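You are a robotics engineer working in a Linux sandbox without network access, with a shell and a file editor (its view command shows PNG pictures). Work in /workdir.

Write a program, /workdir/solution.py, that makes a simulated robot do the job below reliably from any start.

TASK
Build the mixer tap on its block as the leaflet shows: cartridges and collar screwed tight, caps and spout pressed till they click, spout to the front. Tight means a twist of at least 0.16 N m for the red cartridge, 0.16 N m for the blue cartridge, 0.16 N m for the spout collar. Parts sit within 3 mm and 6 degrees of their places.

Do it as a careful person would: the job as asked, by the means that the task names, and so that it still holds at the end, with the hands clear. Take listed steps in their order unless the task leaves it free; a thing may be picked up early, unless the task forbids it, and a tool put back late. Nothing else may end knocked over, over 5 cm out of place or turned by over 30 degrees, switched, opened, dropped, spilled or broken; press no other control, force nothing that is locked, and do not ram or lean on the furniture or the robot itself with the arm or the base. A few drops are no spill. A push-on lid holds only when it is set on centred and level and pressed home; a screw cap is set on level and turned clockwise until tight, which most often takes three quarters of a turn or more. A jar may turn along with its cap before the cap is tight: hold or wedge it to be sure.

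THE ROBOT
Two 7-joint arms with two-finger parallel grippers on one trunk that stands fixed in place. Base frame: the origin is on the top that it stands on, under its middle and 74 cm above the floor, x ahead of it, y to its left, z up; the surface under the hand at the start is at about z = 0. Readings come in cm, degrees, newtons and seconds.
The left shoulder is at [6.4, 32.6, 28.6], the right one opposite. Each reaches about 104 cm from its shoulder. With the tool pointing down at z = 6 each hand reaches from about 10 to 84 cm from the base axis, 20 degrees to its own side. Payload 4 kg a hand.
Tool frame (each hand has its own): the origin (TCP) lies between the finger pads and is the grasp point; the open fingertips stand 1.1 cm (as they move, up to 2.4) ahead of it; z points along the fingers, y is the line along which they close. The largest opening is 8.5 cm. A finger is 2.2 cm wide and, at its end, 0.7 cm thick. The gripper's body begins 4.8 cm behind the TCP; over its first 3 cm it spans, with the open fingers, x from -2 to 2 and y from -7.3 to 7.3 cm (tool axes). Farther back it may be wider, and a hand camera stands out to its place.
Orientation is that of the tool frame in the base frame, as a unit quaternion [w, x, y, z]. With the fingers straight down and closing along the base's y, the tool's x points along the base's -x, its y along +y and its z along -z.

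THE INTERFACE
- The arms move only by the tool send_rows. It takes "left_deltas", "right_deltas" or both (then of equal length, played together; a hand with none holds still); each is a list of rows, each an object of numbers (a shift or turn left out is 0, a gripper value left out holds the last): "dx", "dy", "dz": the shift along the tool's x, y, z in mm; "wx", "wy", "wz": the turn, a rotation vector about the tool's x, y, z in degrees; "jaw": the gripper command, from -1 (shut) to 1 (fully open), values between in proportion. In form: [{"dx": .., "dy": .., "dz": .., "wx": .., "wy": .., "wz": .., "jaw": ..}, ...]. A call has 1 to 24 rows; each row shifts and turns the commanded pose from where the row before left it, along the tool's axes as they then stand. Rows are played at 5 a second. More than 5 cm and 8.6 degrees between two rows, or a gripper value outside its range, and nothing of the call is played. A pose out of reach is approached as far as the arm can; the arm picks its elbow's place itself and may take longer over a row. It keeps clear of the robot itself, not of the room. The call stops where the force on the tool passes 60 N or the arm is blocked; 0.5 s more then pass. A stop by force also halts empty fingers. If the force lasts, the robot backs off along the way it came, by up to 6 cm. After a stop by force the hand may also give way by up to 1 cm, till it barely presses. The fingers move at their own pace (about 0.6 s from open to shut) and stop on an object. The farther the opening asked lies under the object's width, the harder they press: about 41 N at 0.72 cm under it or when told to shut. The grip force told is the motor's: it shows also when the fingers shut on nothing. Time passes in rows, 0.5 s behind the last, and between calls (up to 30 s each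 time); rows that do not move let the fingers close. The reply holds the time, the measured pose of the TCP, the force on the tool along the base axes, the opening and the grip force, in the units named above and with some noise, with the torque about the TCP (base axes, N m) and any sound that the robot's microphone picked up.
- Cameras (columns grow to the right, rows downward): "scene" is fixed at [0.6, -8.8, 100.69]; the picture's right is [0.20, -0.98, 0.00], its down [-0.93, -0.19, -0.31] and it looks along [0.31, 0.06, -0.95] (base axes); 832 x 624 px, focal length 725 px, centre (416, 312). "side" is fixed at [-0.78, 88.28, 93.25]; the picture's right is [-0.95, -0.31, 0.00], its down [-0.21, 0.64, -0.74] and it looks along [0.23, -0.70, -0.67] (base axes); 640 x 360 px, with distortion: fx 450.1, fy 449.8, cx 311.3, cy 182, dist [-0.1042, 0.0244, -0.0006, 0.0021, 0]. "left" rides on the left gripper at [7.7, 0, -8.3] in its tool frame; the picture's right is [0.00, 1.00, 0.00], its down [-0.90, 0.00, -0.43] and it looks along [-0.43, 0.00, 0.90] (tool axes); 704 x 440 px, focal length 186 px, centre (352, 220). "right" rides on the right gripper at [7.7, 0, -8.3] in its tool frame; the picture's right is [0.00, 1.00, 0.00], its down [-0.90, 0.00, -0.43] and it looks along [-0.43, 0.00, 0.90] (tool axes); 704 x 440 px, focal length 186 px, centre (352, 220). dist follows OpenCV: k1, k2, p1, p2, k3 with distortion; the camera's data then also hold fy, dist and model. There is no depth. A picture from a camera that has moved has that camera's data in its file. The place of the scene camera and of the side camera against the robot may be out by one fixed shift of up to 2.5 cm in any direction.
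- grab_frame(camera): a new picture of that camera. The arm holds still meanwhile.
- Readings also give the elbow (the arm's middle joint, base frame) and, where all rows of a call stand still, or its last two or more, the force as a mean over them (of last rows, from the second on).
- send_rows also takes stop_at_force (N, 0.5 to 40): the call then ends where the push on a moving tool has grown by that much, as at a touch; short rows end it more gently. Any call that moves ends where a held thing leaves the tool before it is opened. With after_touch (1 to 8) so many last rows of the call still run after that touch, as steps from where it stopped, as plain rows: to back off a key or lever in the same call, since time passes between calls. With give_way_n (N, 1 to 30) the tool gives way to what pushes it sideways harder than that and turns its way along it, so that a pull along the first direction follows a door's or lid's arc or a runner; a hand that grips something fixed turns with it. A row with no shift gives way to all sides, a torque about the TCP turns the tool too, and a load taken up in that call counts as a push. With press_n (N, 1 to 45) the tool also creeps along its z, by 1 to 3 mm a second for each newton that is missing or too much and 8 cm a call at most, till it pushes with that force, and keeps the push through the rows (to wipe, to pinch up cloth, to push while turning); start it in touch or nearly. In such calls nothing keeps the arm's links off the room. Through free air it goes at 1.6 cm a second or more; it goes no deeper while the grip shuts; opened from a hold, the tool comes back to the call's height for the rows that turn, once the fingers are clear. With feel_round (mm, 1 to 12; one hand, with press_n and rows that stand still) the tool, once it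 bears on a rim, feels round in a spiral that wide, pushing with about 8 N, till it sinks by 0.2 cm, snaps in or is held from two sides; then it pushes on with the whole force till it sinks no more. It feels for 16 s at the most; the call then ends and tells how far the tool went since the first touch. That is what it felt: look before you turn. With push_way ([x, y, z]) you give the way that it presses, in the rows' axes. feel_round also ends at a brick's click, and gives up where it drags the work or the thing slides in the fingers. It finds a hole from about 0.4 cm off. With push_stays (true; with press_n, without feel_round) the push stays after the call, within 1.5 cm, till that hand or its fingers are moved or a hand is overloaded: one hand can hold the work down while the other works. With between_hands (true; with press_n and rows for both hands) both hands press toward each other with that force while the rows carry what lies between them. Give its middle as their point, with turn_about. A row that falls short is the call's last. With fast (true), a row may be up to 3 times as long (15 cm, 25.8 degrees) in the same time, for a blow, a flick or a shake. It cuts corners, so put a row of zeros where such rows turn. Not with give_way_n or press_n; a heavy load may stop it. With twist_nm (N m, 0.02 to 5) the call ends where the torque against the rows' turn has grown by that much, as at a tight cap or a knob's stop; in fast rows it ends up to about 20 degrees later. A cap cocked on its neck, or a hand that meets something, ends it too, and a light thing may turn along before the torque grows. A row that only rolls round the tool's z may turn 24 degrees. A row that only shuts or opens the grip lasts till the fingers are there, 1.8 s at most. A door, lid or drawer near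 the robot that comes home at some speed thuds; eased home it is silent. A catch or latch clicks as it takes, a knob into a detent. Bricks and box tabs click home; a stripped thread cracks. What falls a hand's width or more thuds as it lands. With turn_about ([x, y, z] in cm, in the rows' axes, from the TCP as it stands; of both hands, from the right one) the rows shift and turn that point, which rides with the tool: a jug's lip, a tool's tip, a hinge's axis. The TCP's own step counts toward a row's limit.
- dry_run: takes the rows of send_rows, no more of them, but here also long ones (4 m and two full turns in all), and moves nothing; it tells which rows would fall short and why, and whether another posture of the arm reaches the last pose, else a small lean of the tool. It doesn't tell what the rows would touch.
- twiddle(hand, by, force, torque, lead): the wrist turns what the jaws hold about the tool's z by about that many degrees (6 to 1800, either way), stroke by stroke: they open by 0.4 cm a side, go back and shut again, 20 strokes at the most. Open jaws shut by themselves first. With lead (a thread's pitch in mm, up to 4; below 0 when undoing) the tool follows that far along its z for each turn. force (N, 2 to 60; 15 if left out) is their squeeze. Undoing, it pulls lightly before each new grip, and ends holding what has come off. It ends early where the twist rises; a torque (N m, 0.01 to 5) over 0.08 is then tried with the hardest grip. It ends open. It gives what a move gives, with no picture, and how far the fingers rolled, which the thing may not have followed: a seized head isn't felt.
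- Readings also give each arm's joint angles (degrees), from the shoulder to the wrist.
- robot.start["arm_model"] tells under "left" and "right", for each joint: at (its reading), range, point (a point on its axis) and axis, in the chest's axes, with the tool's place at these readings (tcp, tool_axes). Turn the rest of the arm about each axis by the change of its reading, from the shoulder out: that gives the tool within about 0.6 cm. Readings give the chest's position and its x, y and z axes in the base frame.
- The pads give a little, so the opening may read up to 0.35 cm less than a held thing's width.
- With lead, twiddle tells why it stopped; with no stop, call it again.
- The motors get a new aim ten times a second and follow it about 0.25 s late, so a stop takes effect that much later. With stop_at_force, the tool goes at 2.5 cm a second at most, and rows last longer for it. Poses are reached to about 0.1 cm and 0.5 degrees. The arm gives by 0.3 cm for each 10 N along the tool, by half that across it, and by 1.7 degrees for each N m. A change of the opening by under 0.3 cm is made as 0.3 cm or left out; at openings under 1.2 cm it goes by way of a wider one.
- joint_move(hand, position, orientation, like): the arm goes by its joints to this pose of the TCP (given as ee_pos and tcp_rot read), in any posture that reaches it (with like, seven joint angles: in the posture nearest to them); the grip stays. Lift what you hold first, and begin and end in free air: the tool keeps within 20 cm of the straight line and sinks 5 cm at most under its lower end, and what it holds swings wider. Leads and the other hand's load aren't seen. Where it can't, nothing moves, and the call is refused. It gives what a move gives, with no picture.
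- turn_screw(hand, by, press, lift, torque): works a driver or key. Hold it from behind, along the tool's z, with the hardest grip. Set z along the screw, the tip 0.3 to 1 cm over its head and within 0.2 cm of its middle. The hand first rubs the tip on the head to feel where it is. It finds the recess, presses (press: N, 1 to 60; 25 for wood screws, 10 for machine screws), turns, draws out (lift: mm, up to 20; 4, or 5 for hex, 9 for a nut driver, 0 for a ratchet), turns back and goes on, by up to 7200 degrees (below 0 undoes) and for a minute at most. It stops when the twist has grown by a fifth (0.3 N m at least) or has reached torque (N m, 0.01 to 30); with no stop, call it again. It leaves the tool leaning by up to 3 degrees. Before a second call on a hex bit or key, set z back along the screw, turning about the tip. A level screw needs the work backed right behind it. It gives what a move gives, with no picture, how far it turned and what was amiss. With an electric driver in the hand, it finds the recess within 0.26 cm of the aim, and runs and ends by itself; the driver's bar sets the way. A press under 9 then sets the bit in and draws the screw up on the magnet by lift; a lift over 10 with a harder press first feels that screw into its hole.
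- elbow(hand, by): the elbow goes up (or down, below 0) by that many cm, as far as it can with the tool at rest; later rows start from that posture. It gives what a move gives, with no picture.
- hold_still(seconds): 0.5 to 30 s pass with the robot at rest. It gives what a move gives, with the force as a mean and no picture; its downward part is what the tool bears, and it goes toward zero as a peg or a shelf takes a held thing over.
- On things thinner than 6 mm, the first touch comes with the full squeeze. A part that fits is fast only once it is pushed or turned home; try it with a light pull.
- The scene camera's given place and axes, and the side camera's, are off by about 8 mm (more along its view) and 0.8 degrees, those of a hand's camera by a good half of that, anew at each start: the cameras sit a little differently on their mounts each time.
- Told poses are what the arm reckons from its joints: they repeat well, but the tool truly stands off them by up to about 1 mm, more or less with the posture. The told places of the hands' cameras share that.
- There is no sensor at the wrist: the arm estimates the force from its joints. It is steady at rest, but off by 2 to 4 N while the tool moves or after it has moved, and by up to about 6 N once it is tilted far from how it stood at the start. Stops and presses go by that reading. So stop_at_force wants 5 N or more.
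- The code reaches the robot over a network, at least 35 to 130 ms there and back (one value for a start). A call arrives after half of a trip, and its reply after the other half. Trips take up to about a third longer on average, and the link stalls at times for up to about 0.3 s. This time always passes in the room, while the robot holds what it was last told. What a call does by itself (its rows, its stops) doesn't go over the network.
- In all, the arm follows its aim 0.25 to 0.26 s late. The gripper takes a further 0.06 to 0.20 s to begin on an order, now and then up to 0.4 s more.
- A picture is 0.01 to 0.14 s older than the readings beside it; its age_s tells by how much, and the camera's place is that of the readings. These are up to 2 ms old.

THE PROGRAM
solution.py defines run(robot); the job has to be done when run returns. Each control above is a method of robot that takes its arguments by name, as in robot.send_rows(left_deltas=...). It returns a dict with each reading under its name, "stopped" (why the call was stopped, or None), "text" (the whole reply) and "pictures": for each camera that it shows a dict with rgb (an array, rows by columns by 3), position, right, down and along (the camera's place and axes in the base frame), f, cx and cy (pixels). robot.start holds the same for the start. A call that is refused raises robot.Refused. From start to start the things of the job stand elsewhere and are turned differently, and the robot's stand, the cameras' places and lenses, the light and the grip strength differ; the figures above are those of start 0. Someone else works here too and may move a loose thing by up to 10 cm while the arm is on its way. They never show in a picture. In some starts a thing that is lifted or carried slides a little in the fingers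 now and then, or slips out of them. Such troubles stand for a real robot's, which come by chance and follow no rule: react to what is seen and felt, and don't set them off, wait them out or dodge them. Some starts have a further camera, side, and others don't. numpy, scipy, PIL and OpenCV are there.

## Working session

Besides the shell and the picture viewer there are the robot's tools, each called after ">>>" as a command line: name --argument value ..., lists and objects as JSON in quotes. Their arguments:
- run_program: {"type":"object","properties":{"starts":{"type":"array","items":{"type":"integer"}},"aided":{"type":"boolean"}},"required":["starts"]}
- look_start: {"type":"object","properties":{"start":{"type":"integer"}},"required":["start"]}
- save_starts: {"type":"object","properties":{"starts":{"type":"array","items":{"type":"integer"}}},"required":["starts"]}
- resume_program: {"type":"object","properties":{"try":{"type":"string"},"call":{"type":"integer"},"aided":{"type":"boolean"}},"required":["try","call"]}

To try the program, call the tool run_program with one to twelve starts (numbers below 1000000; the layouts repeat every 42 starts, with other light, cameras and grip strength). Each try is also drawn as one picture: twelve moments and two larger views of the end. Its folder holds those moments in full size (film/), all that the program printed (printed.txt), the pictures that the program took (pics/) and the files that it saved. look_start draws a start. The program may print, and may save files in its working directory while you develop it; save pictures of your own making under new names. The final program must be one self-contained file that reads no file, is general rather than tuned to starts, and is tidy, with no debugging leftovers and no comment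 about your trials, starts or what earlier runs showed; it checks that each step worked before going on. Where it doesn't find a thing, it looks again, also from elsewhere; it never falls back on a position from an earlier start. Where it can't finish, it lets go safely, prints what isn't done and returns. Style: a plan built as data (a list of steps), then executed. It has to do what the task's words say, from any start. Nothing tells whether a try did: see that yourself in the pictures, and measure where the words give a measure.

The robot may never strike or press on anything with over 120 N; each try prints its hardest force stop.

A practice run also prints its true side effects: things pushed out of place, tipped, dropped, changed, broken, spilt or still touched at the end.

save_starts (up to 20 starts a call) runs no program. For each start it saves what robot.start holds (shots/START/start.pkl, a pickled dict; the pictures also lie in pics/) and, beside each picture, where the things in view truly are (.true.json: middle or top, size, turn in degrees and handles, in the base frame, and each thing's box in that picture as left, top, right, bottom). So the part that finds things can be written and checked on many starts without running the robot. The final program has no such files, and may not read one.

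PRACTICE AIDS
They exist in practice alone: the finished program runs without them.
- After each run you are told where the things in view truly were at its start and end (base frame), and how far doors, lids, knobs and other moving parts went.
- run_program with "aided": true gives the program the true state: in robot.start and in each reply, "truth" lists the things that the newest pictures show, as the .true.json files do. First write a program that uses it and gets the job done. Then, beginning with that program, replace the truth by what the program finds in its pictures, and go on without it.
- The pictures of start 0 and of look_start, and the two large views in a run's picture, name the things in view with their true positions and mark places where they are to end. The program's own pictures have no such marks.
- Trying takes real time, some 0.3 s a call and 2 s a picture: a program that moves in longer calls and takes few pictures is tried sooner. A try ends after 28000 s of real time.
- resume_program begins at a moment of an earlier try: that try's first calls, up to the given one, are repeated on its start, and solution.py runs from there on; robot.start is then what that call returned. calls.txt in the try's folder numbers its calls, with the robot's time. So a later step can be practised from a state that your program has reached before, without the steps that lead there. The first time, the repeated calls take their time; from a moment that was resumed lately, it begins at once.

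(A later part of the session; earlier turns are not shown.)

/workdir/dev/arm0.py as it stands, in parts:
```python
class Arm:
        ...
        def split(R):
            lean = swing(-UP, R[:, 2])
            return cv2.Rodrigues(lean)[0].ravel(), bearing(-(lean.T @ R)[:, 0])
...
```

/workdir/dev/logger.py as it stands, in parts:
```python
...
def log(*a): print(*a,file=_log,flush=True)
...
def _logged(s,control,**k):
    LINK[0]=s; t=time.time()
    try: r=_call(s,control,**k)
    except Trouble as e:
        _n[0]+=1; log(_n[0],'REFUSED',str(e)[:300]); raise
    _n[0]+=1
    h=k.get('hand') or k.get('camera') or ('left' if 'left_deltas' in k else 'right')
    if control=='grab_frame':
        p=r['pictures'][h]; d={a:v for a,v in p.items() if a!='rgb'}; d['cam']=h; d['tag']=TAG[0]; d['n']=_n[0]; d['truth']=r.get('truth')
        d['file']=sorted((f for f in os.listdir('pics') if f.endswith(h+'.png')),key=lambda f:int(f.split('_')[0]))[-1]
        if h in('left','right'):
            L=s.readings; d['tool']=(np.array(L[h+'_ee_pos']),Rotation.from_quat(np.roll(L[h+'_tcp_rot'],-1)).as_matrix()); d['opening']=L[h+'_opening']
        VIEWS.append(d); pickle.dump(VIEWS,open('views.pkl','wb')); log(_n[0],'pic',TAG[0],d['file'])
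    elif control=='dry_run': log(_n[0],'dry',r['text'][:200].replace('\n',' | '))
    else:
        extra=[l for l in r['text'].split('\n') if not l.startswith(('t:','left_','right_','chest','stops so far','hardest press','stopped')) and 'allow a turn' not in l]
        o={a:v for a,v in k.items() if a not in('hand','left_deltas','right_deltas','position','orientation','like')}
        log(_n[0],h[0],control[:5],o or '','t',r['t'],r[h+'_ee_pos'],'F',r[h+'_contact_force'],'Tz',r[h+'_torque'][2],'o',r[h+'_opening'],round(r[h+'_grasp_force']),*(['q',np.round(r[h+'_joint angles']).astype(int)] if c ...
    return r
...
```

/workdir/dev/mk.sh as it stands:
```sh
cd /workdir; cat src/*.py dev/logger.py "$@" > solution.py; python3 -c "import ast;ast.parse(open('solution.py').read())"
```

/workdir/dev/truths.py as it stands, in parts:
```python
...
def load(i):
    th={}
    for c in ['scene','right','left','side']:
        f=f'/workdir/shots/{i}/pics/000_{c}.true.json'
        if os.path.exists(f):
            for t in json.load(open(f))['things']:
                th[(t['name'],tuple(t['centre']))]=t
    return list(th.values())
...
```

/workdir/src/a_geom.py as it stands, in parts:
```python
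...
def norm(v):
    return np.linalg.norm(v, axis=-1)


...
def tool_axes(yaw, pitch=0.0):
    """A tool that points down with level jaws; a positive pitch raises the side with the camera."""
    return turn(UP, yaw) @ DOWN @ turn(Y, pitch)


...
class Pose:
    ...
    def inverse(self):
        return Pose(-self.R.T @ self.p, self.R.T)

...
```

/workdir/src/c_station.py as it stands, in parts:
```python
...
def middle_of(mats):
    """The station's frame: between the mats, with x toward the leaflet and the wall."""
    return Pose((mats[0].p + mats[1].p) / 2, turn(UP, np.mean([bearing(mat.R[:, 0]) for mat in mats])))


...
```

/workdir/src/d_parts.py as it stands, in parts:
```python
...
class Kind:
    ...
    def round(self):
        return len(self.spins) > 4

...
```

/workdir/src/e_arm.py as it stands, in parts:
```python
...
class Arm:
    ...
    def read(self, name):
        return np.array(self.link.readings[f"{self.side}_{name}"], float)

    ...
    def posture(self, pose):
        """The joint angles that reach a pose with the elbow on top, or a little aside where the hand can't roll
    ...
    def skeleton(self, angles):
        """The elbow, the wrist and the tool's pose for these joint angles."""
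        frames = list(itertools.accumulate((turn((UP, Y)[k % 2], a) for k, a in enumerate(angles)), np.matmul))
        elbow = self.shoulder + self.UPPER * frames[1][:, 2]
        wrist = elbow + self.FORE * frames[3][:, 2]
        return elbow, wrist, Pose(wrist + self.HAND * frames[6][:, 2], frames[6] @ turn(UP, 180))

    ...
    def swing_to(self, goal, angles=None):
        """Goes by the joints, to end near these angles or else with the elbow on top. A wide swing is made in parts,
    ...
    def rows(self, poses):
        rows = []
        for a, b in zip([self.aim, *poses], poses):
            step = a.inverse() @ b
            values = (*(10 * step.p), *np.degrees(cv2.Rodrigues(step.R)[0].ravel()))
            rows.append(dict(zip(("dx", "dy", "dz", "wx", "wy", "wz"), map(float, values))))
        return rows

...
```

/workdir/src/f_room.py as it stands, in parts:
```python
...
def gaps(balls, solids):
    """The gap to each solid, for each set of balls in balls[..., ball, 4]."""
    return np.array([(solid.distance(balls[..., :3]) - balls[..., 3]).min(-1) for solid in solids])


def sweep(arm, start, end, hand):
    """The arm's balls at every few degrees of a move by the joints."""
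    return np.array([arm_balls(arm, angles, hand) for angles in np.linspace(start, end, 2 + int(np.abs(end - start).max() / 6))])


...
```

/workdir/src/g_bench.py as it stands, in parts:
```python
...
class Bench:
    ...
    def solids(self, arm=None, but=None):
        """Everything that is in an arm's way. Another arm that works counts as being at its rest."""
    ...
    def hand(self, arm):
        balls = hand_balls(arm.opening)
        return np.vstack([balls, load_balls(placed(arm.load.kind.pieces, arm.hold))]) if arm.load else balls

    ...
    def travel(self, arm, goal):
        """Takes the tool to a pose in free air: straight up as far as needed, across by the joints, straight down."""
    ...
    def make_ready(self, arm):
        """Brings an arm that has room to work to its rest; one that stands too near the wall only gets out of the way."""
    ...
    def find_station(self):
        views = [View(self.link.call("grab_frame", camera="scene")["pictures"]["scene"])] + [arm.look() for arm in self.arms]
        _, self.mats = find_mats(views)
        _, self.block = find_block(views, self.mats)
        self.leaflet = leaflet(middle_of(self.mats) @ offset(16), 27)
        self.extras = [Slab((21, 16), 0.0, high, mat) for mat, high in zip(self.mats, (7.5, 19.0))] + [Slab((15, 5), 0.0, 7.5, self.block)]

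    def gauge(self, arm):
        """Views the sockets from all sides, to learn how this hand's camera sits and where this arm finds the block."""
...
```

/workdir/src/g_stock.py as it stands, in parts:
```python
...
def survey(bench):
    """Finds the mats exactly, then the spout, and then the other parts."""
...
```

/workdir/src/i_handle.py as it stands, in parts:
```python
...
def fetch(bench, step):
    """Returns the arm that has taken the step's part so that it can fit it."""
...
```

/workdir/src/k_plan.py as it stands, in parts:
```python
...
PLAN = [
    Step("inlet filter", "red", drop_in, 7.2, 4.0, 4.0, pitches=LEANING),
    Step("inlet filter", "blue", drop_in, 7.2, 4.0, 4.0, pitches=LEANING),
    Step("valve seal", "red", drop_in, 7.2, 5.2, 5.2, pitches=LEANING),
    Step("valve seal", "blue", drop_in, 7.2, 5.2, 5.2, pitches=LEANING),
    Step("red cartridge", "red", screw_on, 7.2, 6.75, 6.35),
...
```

```bash
cd /workdir && cat > dev/t11.py <<'E'
import re,glob,numpy as np
np.set_printoptions(linewidth=200,suppress=True)
M=[]
for f in sorted(glob.glob('runs/0[12]*/log.txt')):
    last={}
    for l in open(f):
        if 'REFUSED' in l and '025' not in f: print(f,l[:150].strip())
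        m=re.match(r'\d+ ([lr]) joint .*? \[(.*?)\] F.* o ([\d.]+) (\d+) q \[(.*?)\]',l)
        if m:
            q=np.array(m[5].split(),int); p=np.array(m[2].split(','),float)
            if m[1] in last: M.append([*last[m[1]],*q,int(m[4]),p[2]])
            last[m[1]]=q
        elif re.match(r'\d+ [lr] twidd',l): last.pop(l.split()[1],None)
M=np.array(M); print(len(M))
d=np.abs(M[:,7:14]-M[:,:7])
print('max d',d.max(0)); print('n d7>180',(d[:,6]>180).sum(),'held',((d[:,6]>180)&(M[:,14]>4)).sum())
print(M[np.argsort(-d[:,6]*(M[:,14]>4))[:8]])
print('q6 big'); print(M[np.argsort(-M[:,12])[:6]])
k=(M[:,12]>85)&(np.abs(M[:,13])>115); print(k.sum()); print(M[k][np.argsort(-M[k][:,12])[:14]])
print('q7 big'); print(M[np.argsort(-np.abs(M[:,13]))[:8]])
E
python3 dev/t11.py | head -60
```

```text
runs/012_start35/log.txt 6 REFUSED joint_move was refused: it found no way there; nothing moved
5163
max d [176.  62.  95. 103. 126.  83. 313.]
n d7>180 23 held 8
[[  52.     35.      3.    105.     21.     64.   -159.     48.     40.      0.     82.      0.     59.    132.     10.     13.85]
 [ -14.     25.      2.     90.     -1.     65.   -158.     30.      4.     -6.    117.      1.     59.     80.     26.     23.43]
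 [  30.      4.     -6.    117.      1.     59.     80.    -15.     25.      1.     90.      0.     65.   -158.     26.     22.62]
 [ 102.     29.     38.    126.     -4.     57.   -148.     65.     34.      1.    104.     47.     38.     79.     10.     12.9 ]
 [ -31.     37.      1.    100.    -26.     65.    -35.     12.     45.     -4.    102.    -24.     78.    160.     40.     11.96]
 [  68.     33.     -2.    116.     66.     41.     49.     18.     56.      3.     72.     30.     91.   -146.     42.     12.57]
 [ -10.     35.      1.    114.    -47.     57.    -36.     38.     26.     -4.    124.    -22.     55.    154.     23.     12.31]
 [   2.     34.     -3.    120.    -15.     66.    152.     57.     50.     -1.     88.    -40.     78.    -35.     39.     12.52]]
q6 big
[[  65.     36.    -32.     55.     -7.    101.    152.     68.     28.    -38.     61.     -7.    108.    155.      0.     41.67]
 [  65.     24.     -4.    118.      9.     25.    163.     81.     43.      2.     61.     -6.    108.     65.      0.     25.8 ]
 [ -65.     35.      2.    119.    -26.     63.    -16.     56.     52.     -4.     62.    -27.    106.    142.     41.     21.82]
 [  27.     53.   -126.    117.     41.     98.    -66.     27.     54.   -133.    118.     37.    102.    -29.      0.     29.68]
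 [   1.    -48.    -51.    112.    -36.    100.    -78.     25.    -56.    -53.    116.    -42.    102.    -76.      0.     26.86]
 [ -25.     54.      1.     56.    -14.     79.    -50.    -21.     68.      0.     25.      1.    102.      1.      0.     12.47]]
15
[[  65.     36.    -32.     55.     -7.    101.    152.     68.     28.    -38.     61.     -7.    108.    155.      0.     41.67]
 [ -65.     35.      2.    119.    -26.     63.    -16.     56.     52.     -4.     62.    -27.    106.    142.     41.     21.82]
 [  51.     42.    -19.     55.     -6.    106.    157.     65.     36.    -32.     55.     -7.    101.    152.      0.     36.85]
 [ -94.    -26.    -70.    128.    -28.     84.   -138.    -93.    -35.    -62.    140.    -28.    100.   -130.      0.     23.63]
 [ -53.      6.      3.    113.      0.     60.      1.     76.     62.      0.     33.     14.     99.   -136.      0.     16.5 ]
 [ -15.     32.      2.    101.    -26.     64.   -100.     18.     50.      3.     71.     31.     98.   -142.     42.     19.94]
 [  64.     20.    -12.    103.    -10.     78.    151.     66.      3.    -13.    104.     -8.     95.    137.      0.     33.17]
 [ -53.      6.      2.    113.      0.     61.      1.     76.     59.      2.     37.      9.     94.   -135.      0.     16.96]
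 [  68.     28.    -38.     61.     -7.    108.    155.     58.     20.    -47.     73.      4.     93.    143.      0.     39.36]
 [  37.      6.      2.    136.    -18.      9.   -158.     60.     38.      0.     88.     17.     92.   -160.      0.     19.78]
 [  -9.    -38.   -115.     76.    -33.     87.     81.    -16.    -32.   -130.     67.    -24.     92.    120.      0.     33.64]
 [  68.     33.     -2.    116.     66.     41.     49.     18.     56.      3.     72.     30.     91.   -146.     42.     12.57]
 [ -71.     22.      3.    139.    -26.     57.    -12.     28.     47.     -4.     88.    -21.     90.    157.     20.     15.47]
 [  66.      3.    -13.    104.     -8.     95.    137.     69.      2.    -19.    120.      3.     86.    148.      0.     26.64]]
q7 big
[[  29.      2.     -8.    140.      0.     38.    162.    -28.     24.     -1.     98.      0.     59.    168.      0.     19.72]
 [  30.      2.     -8.    140.      1.     37.    162.    -28.     24.      0.     98.      0.     58.    168.      0.     19.65]
 [  28.      2.    -10.    140.      1.     38.    162.    -28.     24.      0.     98.      0.     58.    168.      0.     19.68]
 [  31.      2.     -6.    141.      0.     37.    163.    -28.     24.     -1.     98.      0.     59.    168.      0.     19.69]
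 [  28.      2.    -10.    140.      1.     38.    161.    -28.     24.     -1.     98.      0.     58.    168.      0.     19.67]
 [  71.      8.     -2.    126.      1.     46.   -134.     87.     10.      0.    136.      0.     33.   -167.      0.     12.69]
 [  32.      2.     -6.    140.      0.     37.    162.    -28.     24.     -1.     98.      0.     59.    167.      0.     19.66]
 [  16.     19.      2.    120.     -1.     41.   -153.     66.      8.     -1.    136.      0.     36.   -167.      0.     13.68]]
```

```bash
cd /workdir && python3 - <<'E'
import pickle
s=pickle.load(open('shots/1/start.pkl','rb'))
print(s['arm_model']['left']['range'])
E
cat > dev/exp.py <<'E'

def run(robot):
    b=Bench(robot); b.find_station()
    for a in sorted(b.arms,key=lambda arm: middle_of(b.mats).inverse()(arm.shoulder)[0]): b.make_ready(a)
    a=b.arms[0]; rng=np.random.default_rng(0)
    def jm(q):
        P=a.skeleton(q)[2]; q0=a.angles
        S=np.array([a.skeleton(x)[2].p for x in np.linspace(q0,q,11)]); dev=norm(S-np.linspace(S[0],S[-1],11)).max()
        if gaps(sweep(a,q0,q,b.hand(a)),b.solids(a)).min()<1: log('skip'); return False
        try: a.swing_to(P,q); log('OK',(q*a.signs).round(),'diff',(a.angles-q).round(),round(dev)); return True
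        except Trouble as e:
            log('NO',(a.angles*a.signs).round(),(q*a.signs).round(),P.p.round(),round(dev))
            try: log('   ',robot.dry_run(left_deltas=a.rows([P]))['text'][:400].replace('\n','|'))
            except Exception as e: log('   dry',e)
    S=np.array([-33,20,1,112,-38,70,-32])*a.signs
    b.travel(a,a.skeleton(S)[2])
    for g in ([29,42,0,78,-22,100,159],[38,42,0,76,-13,103,167],[29,42,0,78,-22,110,120],[29,42,0,78,-22,112.9,120],[29,42,0,78,-22,90,167.9],[29,42,0,78,-22,90,-167.9]):
        if jm(np.array(g,float)*a.signs): jm(S*1.)
    n=0
    while n<70:
        P=Pose(np.array([rng.uniform(24,42),rng.uniform(3,12),rng.uniform(12.6,24)]),tool_axes(rng.uniform(0,360),rng.choice([-50,50,60,-60])))
        q=a.posture(P)
        if q is None or not(q[5]>95 or abs(q[6])>150 or q[2]) or gaps(sweep(a,S,q,b.hand(a)),b.solids(a)).min()<1.5: continue
        n+=1
        jm(q)
        if np.abs(a.angles-S).max()>8: jm(S*1.)
E
sh dev/mk.sh dev/exp.py
```

```text
[[-175.0, 175.0], [-126.0, 126.0], [-175.0, 175.0], [2.0, 145.0], [-175.0, 175.0], [-117.0, 117.0], [-175.0, 175.0]]
```

>>> run_program --starts '[1]' --aided true

```text
start 1: the program ran to its end; ended at 1163 s after 170 calls; force stops 0; side effects: none; picture: runs/026_start1/film.png
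truly, at the start (base frame, cm): mixer body middle [28.3, -9.8, 3.6], turned -179.0 degrees; inlet filter middle [18.7, 8.7, 0.6], turned -77.0 degrees; valve seal middle [18.4, 20.5, 1.5], turned -127.0 degrees; chrome shroud middle [30.4, 20.7, 3.8], turned 24.0 degrees; cross handle middle [37.4, 16.0, 1.9], turned -87.0 degrees; inlet filter middle [22.8, -29.6, 0.6], turned 61.0 degrees; valve seal middle [52.8, -35.0, 0.5], turned -143.0 degrees; chrome shroud middle [31.7, -41.5, 3.8], turned -145.0 degrees; cross handle middle [48.1, -28.3, 1.2], turned 106.0 degrees; spout seal middle [29.7, 10.1, 1.1], turned 114.0 degrees; spout bush middle [40.1, 32.5, 1.2], turned -175.0 degrees; red cartridge middle [29.5, 14.7, 4.0], turned 93.0 degrees; red index cap middle [21.4, 25.3, 1.7], turned 93.0 degrees; blue cartridge middle [32.7, -34.3, 4.0], turned 92.0 degrees; blue index cap middle [25.7, -45.6, 1.7], turned 92.0 degrees; spout collar middle [43.4, 25.5, 2.0], turned 93.0 degrees
truly, at the end (base frame, cm): mixer body middle [28.3, -9.8, 3.6], turned -179.0 degrees; inlet filter middle [18.7, 8.7, 0.6], turned -77.0 degrees; valve seal middle [18.4, 20.5, 1.5], turned -127.0 degrees; chrome shroud middle [30.4, 20.7, 3.8], turned 24.0 degrees; cross handle middle [37.4, 16.0, 1.9], turned -87.0 degrees; inlet filter middle [22.8, -29.6, 0.6], turned 61.0 degrees; valve seal middle [52.8, -35.0, 0.5], turned -143.0 degrees; chrome shroud middle [31.7, -41.5, 3.8], turned -145.0 degrees; cross handle middle [48.1, -28.3, 1.2], turned 106.0 degrees; spout seal middle [29.7, 10.1, 1.1], turned 114.0 degrees; spout bush middle [40.1, 32.5, 1.2], turned -175.0 degrees; red cartridge middle [29.5, 14.7, 4.0], turned 93.0 degrees; red index cap middle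 [21.4, 25.3, 1.7], turned 93.0 degrees; blue cartridge middle [32.7, -34.3, 4.0], turned 92.0 degrees; blue index cap middle [25.7, -45.6, 1.7], turned 92.0 degrees; spout collar middle [43.4, 25.5, 2.0], turned 93.0 degrees
```

```bash
cd /workdir && grep -c "^OK" runs/026_start1/log.txt; grep -A1 "^NO" runs/026_start1/log.txt | grep -v "^--" | cut -c1-260 | head -50; grep "^OK" runs/026_start1/log.txt | grep -v "\-33. *20" | head -40
```

```text
152
OK [ 29.  42.   0.  78. -22. 100. 159.] diff [ 2.  0. -4. -0.  2. -1. -2.] 4
OK [ 38.  42.   0.  76. -13. 103. 167.] diff [ 2.  0. -4.  0.  2. -1. -2.] 3
OK [ 29.  42.   0.  78. -22. 110. 120.] diff [ 2.  0. -4.  0.  1. -1. -2.] 4
OK [ 29.  42.   0.  78. -22. 113. 120.] diff [ 2.  0. -4.  0.  1. -1. -2.] 4
OK [ 29.  42.   0.  78. -22.  90. 168.] diff [ 2.  0. -4. -0.  2. -0. -2.] 4
OK [  29.   42.    0.   78.  -22.   90. -168.] diff [-2. -0.  3.  0. -1.  0.  2.] 4
OK [ 22.  47.   0.  71. -29. 103. -33.] diff [ 1. -0. -2.  0.  1. -0. -1.] 4
OK [ 24.  59.   0.  66. -21. 112. 160.] diff [ 2.  0. -4.  0.  2. -1. -2.] 3
OK [ 69.  50.   0.  79.  34. 102.  30.] diff [ 1.  0. -1. -0.  1.  0. -1.] 6
OK [  52.   57.    0.   68.   31.  107. -151.] diff [-1. -0.  2.  0. -1. -1.  1.] 6
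OK [  60.   55.    0.   83.   32.   95. -156.] diff [-2.  0.  3.  0. -1. -1.  1.] 6
OK [ 26.  52. -23.  84.  -4. 103. 156.] diff [ 2.  1. -3. -1.  1. -0. -2.] 4
OK [ 30.  53.   0.  73. -14. 113. 167.] diff [ 2.  0. -4. -0.  2. -1. -2.] 3
OK [ 33.  51.   0.  79. -18. 108. 164.] diff [ 2.  0. -4. -0.  2. -1. -3.] 4
OK [  3.  28.   0. 131. -58.  70. 159.] diff [ 2.  0. -2.  0.  0. -1. -0.] 4
OK [  68.   45.    0.   95.   36.   81. -150.] diff [-1. -0.  2. -0. -1. -1.  1.] 7
OK [  53.   53.    0.   66.   18.  107. -159.] diff [-1.  0.  3.  0. -1. -0.  2.] 3
OK [ 56.  52.   0.  82.   6. 106.   5.] diff [ 1.  0. -1. -0.  1. -0. -0.] 4
OK [ 29.  52.   0.  72. -23. 101. 155.] diff [ 2.  0. -4.  0.  2. -1. -2.] 4
OK [  61.   46.    0.   92.   33.   83. -152.] diff [-1.  0.  2. -0. -1. -1.  1.] 7
OK [  53.   53.    0.   72.   24.  100. -154.] diff [-1.  0.  2.  0. -1. -0.  1.] 4
OK [  69.   53.   23.   79.   -3.  109. -161.] diff [-1. -0.  2.  1. -0.  0.  1.] 4
OK [  73.   54.    0.   88.   26.   94. -162.] diff [-0.  0.  1.  0. -0. -0.  1.] 5
OK [ 13.  50.   0.  80. -34. 101. 151.] diff [ 1.  0. -2. -0.  1. -1. -1.] 3
OK [ -3.  29.   0. 128. -66.  56. 152.] diff [ 2.  0. -3. -0.  1. -1. -1.] 3
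OK [ 55.  51.   0.  72.  25. 101.  27.] diff [ 0. -0. -0.  0.  0. -0. -0.] 4
OK [  6.  36.   0. 124. -62.  57. 157.] diff [ 3.  0. -3. -0.  1. -1. -1.] 4
OK [66. 48.  0. 79. 44. 97. 39.] diff [ 1. -0. -1.  0.  1. -0. -0.] 9
OK [  61.   57.    0.   73.   18.  107. -165.] diff [-1. -0.  3.  0. -1. -1.  2.] 3
OK [  78.   38.    0.  100.   30.   85. -154.] diff [-1. -0.  2.  0. -0. -1.  1.] 6
OK [  82.   26.    0.  136.   80.   61. -159.] diff [ 1.  0. -2. -0.  0.  1. -0.] 19
OK [  73.   42.    0.   87.   27.   95. -152.] diff [ 1. -0. -0. -0. -0.  0.  0.] 4
OK [ -2.  41.   0. 112. -48.  77. 157.] diff [ 3.  0. -4. -0.  1. -1. -2.] 2
OK [  7.  51.   0.  90. -41.  88. 152.] diff [ 3.  0. -4. -0.  2. -2. -2.] 3
OK [ 12.  51.   0.  91. -33.  92. 157.] diff [ 2.  0. -4.  0.  2. -1. -2.] 3
OK [  73.   47.    0.   88.   37.   96. -150.] diff [-1. -0.  2. -0. -1. -1.  1.] 7
OK [ 37.  46.   0.  71.  -9. 112. -11.] diff [ 1.  0. -1. -0.  0.  0. -0.] 3
OK [ 66.  44.   0.  86.  18. 108.  16.] diff [ 0. -0. -0.  0.  0. -0.  0.] 5
OK [ 34.  53.   0.  87. -21.  98. 164.] diff [ 2.  0. -4.  0.  2. -1. -2.] 5
OK [  67.   50.    0.   75.   14.  103. -165.] diff [ 0.  0.  0. -0.  0.  0.  0.] 2
```

```bash
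cd /workdir && python3 - <<'E'
s=open('dev/logger.py').read()
s=s.replace("log(_n[0],'REFUSED',str(e)[:300]); raise","log(_n[0],'REFUSED',str(e)[:300],{a:np.round(v,2).tolist() for a,v in k.items() if a in('position','orientation','like')},s.readings[k.get('hand','left')+'_joint angles']); raise")
open('dev/logger.py','w').write(s)
E
cat > dev/exp.py <<'E'

def _run(robot):
    b=Bench(robot); b.find_station()
    for a in sorted(b.arms,key=lambda arm: middle_of(b.mats).inverse()(arm.shoulder)[0]): b.make_ready(a)
    for a in b.working: b.gauge(a)
    survey(b)
    try: fetch(b,PLAN[13])
    except Trouble as e: log(e)
E
sh dev/mk.sh dev/spy.py dev/exp.py
```

```text
(no output)
```

>>> run_program --starts '[1]' --aided true

```text
start 1: the program ran to its end; ended at 182 s after 90 calls; force stops 0; side effects: mixer bush is still touched; picture: runs/027_start1/film.png
truly, at the start (base frame, cm): mixer body middle [28.3, -9.8, 3.6], turned -179.0 degrees; inlet filter middle [18.7, 8.7, 0.6], turned -77.0 degrees; valve seal middle [18.4, 20.5, 1.5], turned -127.0 degrees; chrome shroud middle [30.4, 20.7, 3.8], turned 24.0 degrees; cross handle middle [37.4, 16.0, 1.9], turned -87.0 degrees; inlet filter middle [22.8, -29.6, 0.6], turned 61.0 degrees; valve seal middle [52.8, -35.0, 0.5], turned -143.0 degrees; chrome shroud middle [31.7, -41.5, 3.8], turned -145.0 degrees; cross handle middle [48.1, -28.3, 1.2], turned 106.0 degrees; spout seal middle [29.7, 10.1, 1.1], turned 114.0 degrees; spout bush middle [40.1, 32.5, 1.2], turned -175.0 degrees; red cartridge middle [29.5, 14.7, 4.0], turned 93.0 degrees; red index cap middle [21.4, 25.3, 1.7], turned 93.0 degrees; blue cartridge middle [32.7, -34.3, 4.0], turned 92.0 degrees; blue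 index cap middle [25.7, -45.6, 1.7], turned 92.0 degrees; spout collar middle [43.4, 25.5, 2.0], turned 93.0 degrees
truly, at the end (base frame, cm): mixer body middle [28.3, -9.8, 3.6], turned -179.0 degrees; inlet filter middle [18.7, 8.7, 0.6], turned -77.0 degrees; valve seal middle [18.4, 20.5, 1.5], turned -127.0 degrees; chrome shroud middle [30.4, 20.7, 3.8], turned 24.0 degrees; cross handle middle [37.4, 16.0, 1.9], turned -87.0 degrees; inlet filter middle [22.8, -29.6, 0.6], turned 61.0 degrees; valve seal middle [52.8, -35.0, 0.5], turned -143.0 degrees; chrome shroud middle [31.7, -41.5, 3.8], turned -145.0 degrees; cross handle middle [48.1, -28.3, 1.2], turned 106.0 degrees; spout seal middle [29.7, 10.1, 1.1], turned 114.0 degrees; spout bush middle [40.1, 32.6, 11.2], turned -176.0 degrees; red cartridge middle [29.5, 14.7, 4.0], turned 93.0 degrees; red index cap middle [21.4, 25.3, 1.7], turned 93.0 degrees; blue cartridge middle [32.7, -34.3, 4.0], turned 92.0 degrees; blue index cap middle [25.7, -45.6, 1.7], turned 92.0 degrees; spout collar middle [43.4, 25.5, 2.0], turned 93.0 degrees
```

```bash
cd /workdir && grep -v " pic " runs/027_start1/log.txt | tail -8 | cut -c1-400; grep "r joint" runs/027_start1/log.txt | tail -1 | cut -c1-200
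```

```text
87 l send_  t 178.8 [40.0, 34.12, 2.7] F [1.3, 1.7, 0.1] Tz -0.19 o 2.32 31 
88 l send_  t 180.3 [39.99, 34.14, 7.24] F [-0.7, 3.3, 0.4] Tz 0.02 o 2.32 30 
SET DOWN spout bush
89 l send_  t 181.4 [39.99, 34.17, 12.56] F [0.7, 2.0, -1.0] Tz -0.09 o 2.32 30 
90 REFUSED joint_move was refused: it found no way there; nothing moved {'position': [42.7, 6.63, 12.53], 'orientation': [-0.37, -0.45, 0.78, -0.21], 'like': [6.86, 46.05, 0.0, 97.65, -48.5, 70.14, 144.63]} [-32.5, 34.3, 1.8, 116.9, -42.6, 60.6, -28.3]
TROUBLE in set_down : joint_move was refused: it found no way there; nothing moved
joint_move was refused: it found no way there; nothing moved
END t 181.4 cpu 26
68 r joint  t 151.4 [24.38, -59.19, 24.0] F [-0.4, 1.5, 0.4] Tz 0.03 o 1.48 0 q [-52   6   4 113  -1  61   1] 
```

```bash
cd /workdir && cat > dev/exp.py <<'E'

def run(robot):
    import pickle as pk
    robot.start.setdefault('arm_model',ARM_MODEL)
    b=Bench(robot); a=b.arms[0]
    def jm(q,like=True):
        P=a.skeleton(q)[2]; q0=a.angles
        S=np.array([a.skeleton(x)[2].p for x in np.linspace(q0,q,11)]); dev=norm(S-np.linspace(S[0],S[-1],11)).max()
        try: a.swing_to(P,q); log('OK',(q*a.signs).round(),'diff',(a.angles-q).round(),round(dev),S[:,2].min()); return True
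        except Trouble as e:
            log('NO',(a.angles*a.signs).round(),(q*a.signs).round(),P.p.round(),round(dev),S[:,2].min())
            try: log('   ',robot.dry_run(left_deltas=a.rows([P]))['text'][:400].replace('\n','|'))
            except Exception as e: log('   dry',e)
    S=a.angles; G=np.array([6.86, 46.05, 0.0, 97.65, -48.5, 70.14, 144.63])*a.signs
    for t in (1,.9,.8,.7,.6,.5,.4,.3,.2,.1):
        log('t',t)
        if jm(S+t*(G-S)): break
    jm(G); jm(S); jm(G)
E
python3 - <<'E'
import pickle,numpy as np
s=pickle.load(open('/workdir/shots/1/start.pkl','rb'))
import json
open('/workdir/dev/exp.py','a').write('ARM_MODEL='+json.dumps(s['arm_model'],default=lambda x:np.asarray(x).tolist())+'\n')
E
sh dev/mk.sh dev/exp.py
```

```text
(no output)
```

>>> resume_program --try "027_start1" --call 89 --aided true

```text
start 1: the program crashed; ended at 181 s after 0 calls; force stops 0; side effects: mixer bush is still touched; picture: runs/028_start1/film.png
truly, at the start (base frame, cm): mixer body middle [28.3, -9.8, 3.6], turned -179.0 degrees; inlet filter middle [18.7, 8.7, 0.6], turned -77.0 degrees; valve seal middle [18.4, 20.5, 1.5], turned -127.0 degrees; chrome shroud middle [30.4, 20.7, 3.8], turned 24.0 degrees; cross handle middle [37.4, 16.0, 1.9], turned -87.0 degrees; inlet filter middle [22.8, -29.6, 0.6], turned 61.0 degrees; valve seal middle [52.8, -35.0, 0.5], turned -143.0 degrees; chrome shroud middle [31.7, -41.5, 3.8], turned -145.0 degrees; cross handle middle [48.1, -28.3, 1.2], turned 106.0 degrees; spout seal middle [29.7, 10.1, 1.1], turned 114.0 degrees; spout bush middle [40.1, 32.5, 1.2], turned -175.0 degrees; red cartridge middle [29.5, 14.7, 4.0], turned 93.0 degrees; red index cap middle [21.4, 25.3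, 1.7], turned 93.0 degrees; blue cartridge middle [32.7, -34.3, 4.0], turned 92.0 degrees; blue index cap middle [25.7, -45.6, 1.7], turned 92.0 degrees; spout collar middle [43.4, 25.5, 2.0], turned 93.0 degrees
truly, at the end (base frame, cm): mixer body middle [28.3, -9.8, 3.6], turned -179.0 degrees; inlet filter middle [18.7, 8.7, 0.6], turned -77.0 degrees; valve seal middle [18.4, 20.5, 1.5], turned -127.0 degrees; chrome shroud middle [30.4, 20.7, 3.8], turned 24.0 degrees; cross handle middle [37.4, 16.0, 1.9], turned -87.0 degrees; inlet filter middle [22.8, -29.6, 0.6], turned 61.0 degrees; valve seal middle [52.8, -35.0, 0.5], turned -143.0 degrees; chrome shroud middle [31.7, -41.5, 3.8], turned -145.0 degrees; cross handle middle [48.1, -28.3, 1.2], turned 106.0 degrees; spout seal middle [29.7, 10.1, 1.1], turned 114.0 degrees; spout bush middle [40.1, 32.6, 11.2], turned -176.0 degrees; red cartridge middle [29.5, 14.7, 4.0], turned 93.0 degrees; red index cap middle [21.4, 25.3, 1.7], turned 93.0 degrees; blue cartridge middle [32.7, -34.3, 4.0], turned 92.0 degrees; blue index cap middle [25.7, -45.6, 1.7], turned 92.0 degrees; spout collar middle [43.4, 25.5, 2.0], turned 93.0 degrees
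ule_as_main
  File "<frozen runpy>", line 88, in _run_code
          ~~~~~~~~~~~~~~^^^^^^^^^^^^^^^
  File "<frozen runpy>", line 294, in run_path
  File "<frozen runpy>", line 98, in _run_module_code
  File "<frozen runpy>", line 88, in _run_code
  File "solution.py", line 2158, in <module>
    ARM_MODEL={"left": {"at": [-50.96, 21.51, -86.43, 97.84, 21.72, 81.39, 141.37], "range": [[-175.0, 175.0], [-126.0, 126.0], [-175.0, 175.0], [2.0, 145.0], [-175.0, 175.0], [-117.0, 117.0], [-175.0, 175.0]], "point": [[6.0, 33.0, -12.83], [5.58, 33.34, 0.0], [9.95, 39.73, 19.58], [14.46, 45.24, 39.38], [30.23, 31.89, 36.5], [38.4, 25.34, 34.92], [38.39, 25.33, 18.17]], "axis": [[0.0, 0.0, -1.0], [-0.7767, 0.6299, 0.0], [0.231, 0.2848, 0.9303], [0.5365, 0.7604, -0.366], [0.7726, -0.617, -0.1495], [0.624, 0.7814, -0.0001], [0.0001, -0.0002, -1.0]], "slides": [false, false, false, false, false, false, false], "tcp": [38.39, 25.33, 3.97], "tool_axes": [[-1.0, -0.0004, -0.0001], [-0.0004, 1.0, -0.0002], [0.0001, -0.0002, -1.0]]}, "right": {"at": [4.2, 24.09, -35.31, 90.52, 14.54, 70.04, 137.87], "range": [[-175.0, 175.0], [-126.0, 126.0], [-175.0, 175.0], [2.0, 145.0], [-175.0, 175.0], [-117.0, 117.0], [-175.0, 175.0]], "point": [[6.0, -33.0, -12.83], [6.04, -33.54, 0.0], [14.65, -33.54, 19.21], [22.84, -32.42, 38.56], [36.99, -18.78, 31.6], [44.37, -12.09, 27.98], [44.35, -12.07, 11.24]], "axis": [[0.0, 0.0, 1.0], [-0.0732, 0.9973, 0.0], [-0.4071, -0.0299, -0.9129], [-0.586, 0.7752, 0.236], [-0.6969, -0.6307, 0.3414], [-0.671, 0.7415, 0.0001], [0.0001, 0.0, 1.0]], "slides": [false, false, false, false, false, false, false], "tcp": [44.35, -12.08, -2.97], "tool_axes": [[-1.0, -0.0002, 0.0001], [-0.0002, 1.0, 0.0], [-0.0001, 0.0, -1.0]]}}
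                                                                                                                                                                                                                                                                                                                                                                                                                                                                                                                                                                                       ^^^^^
NameError: name 'false' is not defined. Did you mean: 'False'?
```

```bash
cd /workdir && sed -i 's/false/False/g' dev/exp.py && sh dev/mk.sh dev/exp.py
```

```text
(no output)
```

>>> resume_program --try "027_start1" --call 89 --aided true

```text
start 1: the program ran to its end; ended at 194 s after 7 calls; force stops 0; side effects: mixer bush is still touched; picture: runs/029_start1/film.png
truly, at the start (base frame, cm): mixer body middle [28.3, -9.8, 3.6], turned -179.0 degrees; inlet filter middle [18.7, 8.7, 0.6], turned -77.0 degrees; valve seal middle [18.4, 20.5, 1.5], turned -127.0 degrees; chrome shroud middle [30.4, 20.7, 3.8], turned 24.0 degrees; cross handle middle [37.4, 16.0, 1.9], turned -87.0 degrees; inlet filter middle [22.8, -29.6, 0.6], turned 61.0 degrees; valve seal middle [52.8, -35.0, 0.5], turned -143.0 degrees; chrome shroud middle [31.7, -41.5, 3.8], turned -145.0 degrees; cross handle middle [48.1, -28.3, 1.2], turned 106.0 degrees; spout seal middle [29.7, 10.1, 1.1], turned 114.0 degrees; spout bush middle [40.1, 32.5, 1.2], turned -175.0 degrees; red cartridge middle [29.5, 14.7, 4.0], turned 93.0 degrees; red index cap middle [21.4, 25.3, 1.7], turned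 93.0 degrees; blue cartridge middle [32.7, -34.3, 4.0], turned 92.0 degrees; blue index cap middle [25.7, -45.6, 1.7], turned 92.0 degrees; spout collar middle [43.4, 25.5, 2.0], turned 93.0 degrees
truly, at the end (base frame, cm): mixer body middle [28.3, -9.8, 3.6], turned -179.0 degrees; inlet filter middle [18.7, 8.7, 0.6], turned -77.0 degrees; valve seal middle [18.4, 20.5, 1.5], turned -127.0 degrees; chrome shroud middle [30.4, 20.7, 3.8], turned 24.0 degrees; cross handle middle [37.4, 16.0, 1.9], turned -87.0 degrees; inlet filter middle [22.8, -29.6, 0.6], turned 61.0 degrees; valve seal middle [52.8, -35.0, 0.5], turned -143.0 degrees; chrome shroud middle [31.7, -41.5, 3.8], turned -145.0 degrees; cross handle middle [48.1, -28.3, 1.2], turned 106.0 degrees; spout seal middle [29.7, 10.1, 1.1], turned 114.0 degrees; spout bush middle [42.0, 5.4, 11.2], turned -45.0 degrees; red cartridge middle [29.5, 14.7, 4.0], turned 93.0 degrees; red index cap middle [21.4, 25.3, 1.7], turned 93.0 degrees; blue cartridge middle [32.7, -34.3, 4.0], turned 92.0 degrees; blue index cap middle [25.7, -45.6, 1.7], turned 92.0 degrees; spout collar middle [43.4, 25.5, 2.0], turned 93.0 degrees
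```

```bash
cd /workdir && grep -v "^[0-9]" runs/029_start1/log.txt | cut -c1-300 | head -50
```

```text
t 1
NO [-32.  34.   2. 117. -43.  61. -28.] [  7.  46.   0.  98. -48.  70. 145.] [43.  7. 13.] 3 12.521763261278426
    left hand would fall short: row 1 (row 1: joint 6, 7 at its end (1 is at the shoulder); short by 2.9 cm and 16.0 degrees; another posture of the arm reaches the last pose)
t 0.9
OK [  3.  45.   0. 100. -48.  69. 127.] diff [ 2.  0. -3. -0.  2. -1. -1.] 2 12.521799928847383
OK [  7.  46.   0.  98. -48.  70. 145.] diff [ 2.  0. -3. -0.  1. -1. -1.] 0 12.420049728577926
NO [  5.  46.  -3.  98. -47.  69. 144.] [-32.  34.   2. 117. -43.  61. -28.] [40. 34. 13.] 3 12.432497975370225
    left hand would fall short: row 1 (row 1: joint 6, 7 at its end (1 is at the shoulder); short by 3.8 cm and 21.0 degrees; another posture of the arm reaches the last pose)
OK [  7.  46.   0.  98. -48.  70. 145.] diff [ 2.  0. -3. -0.  1. -1. -1.] 0 12.444610511877112
```

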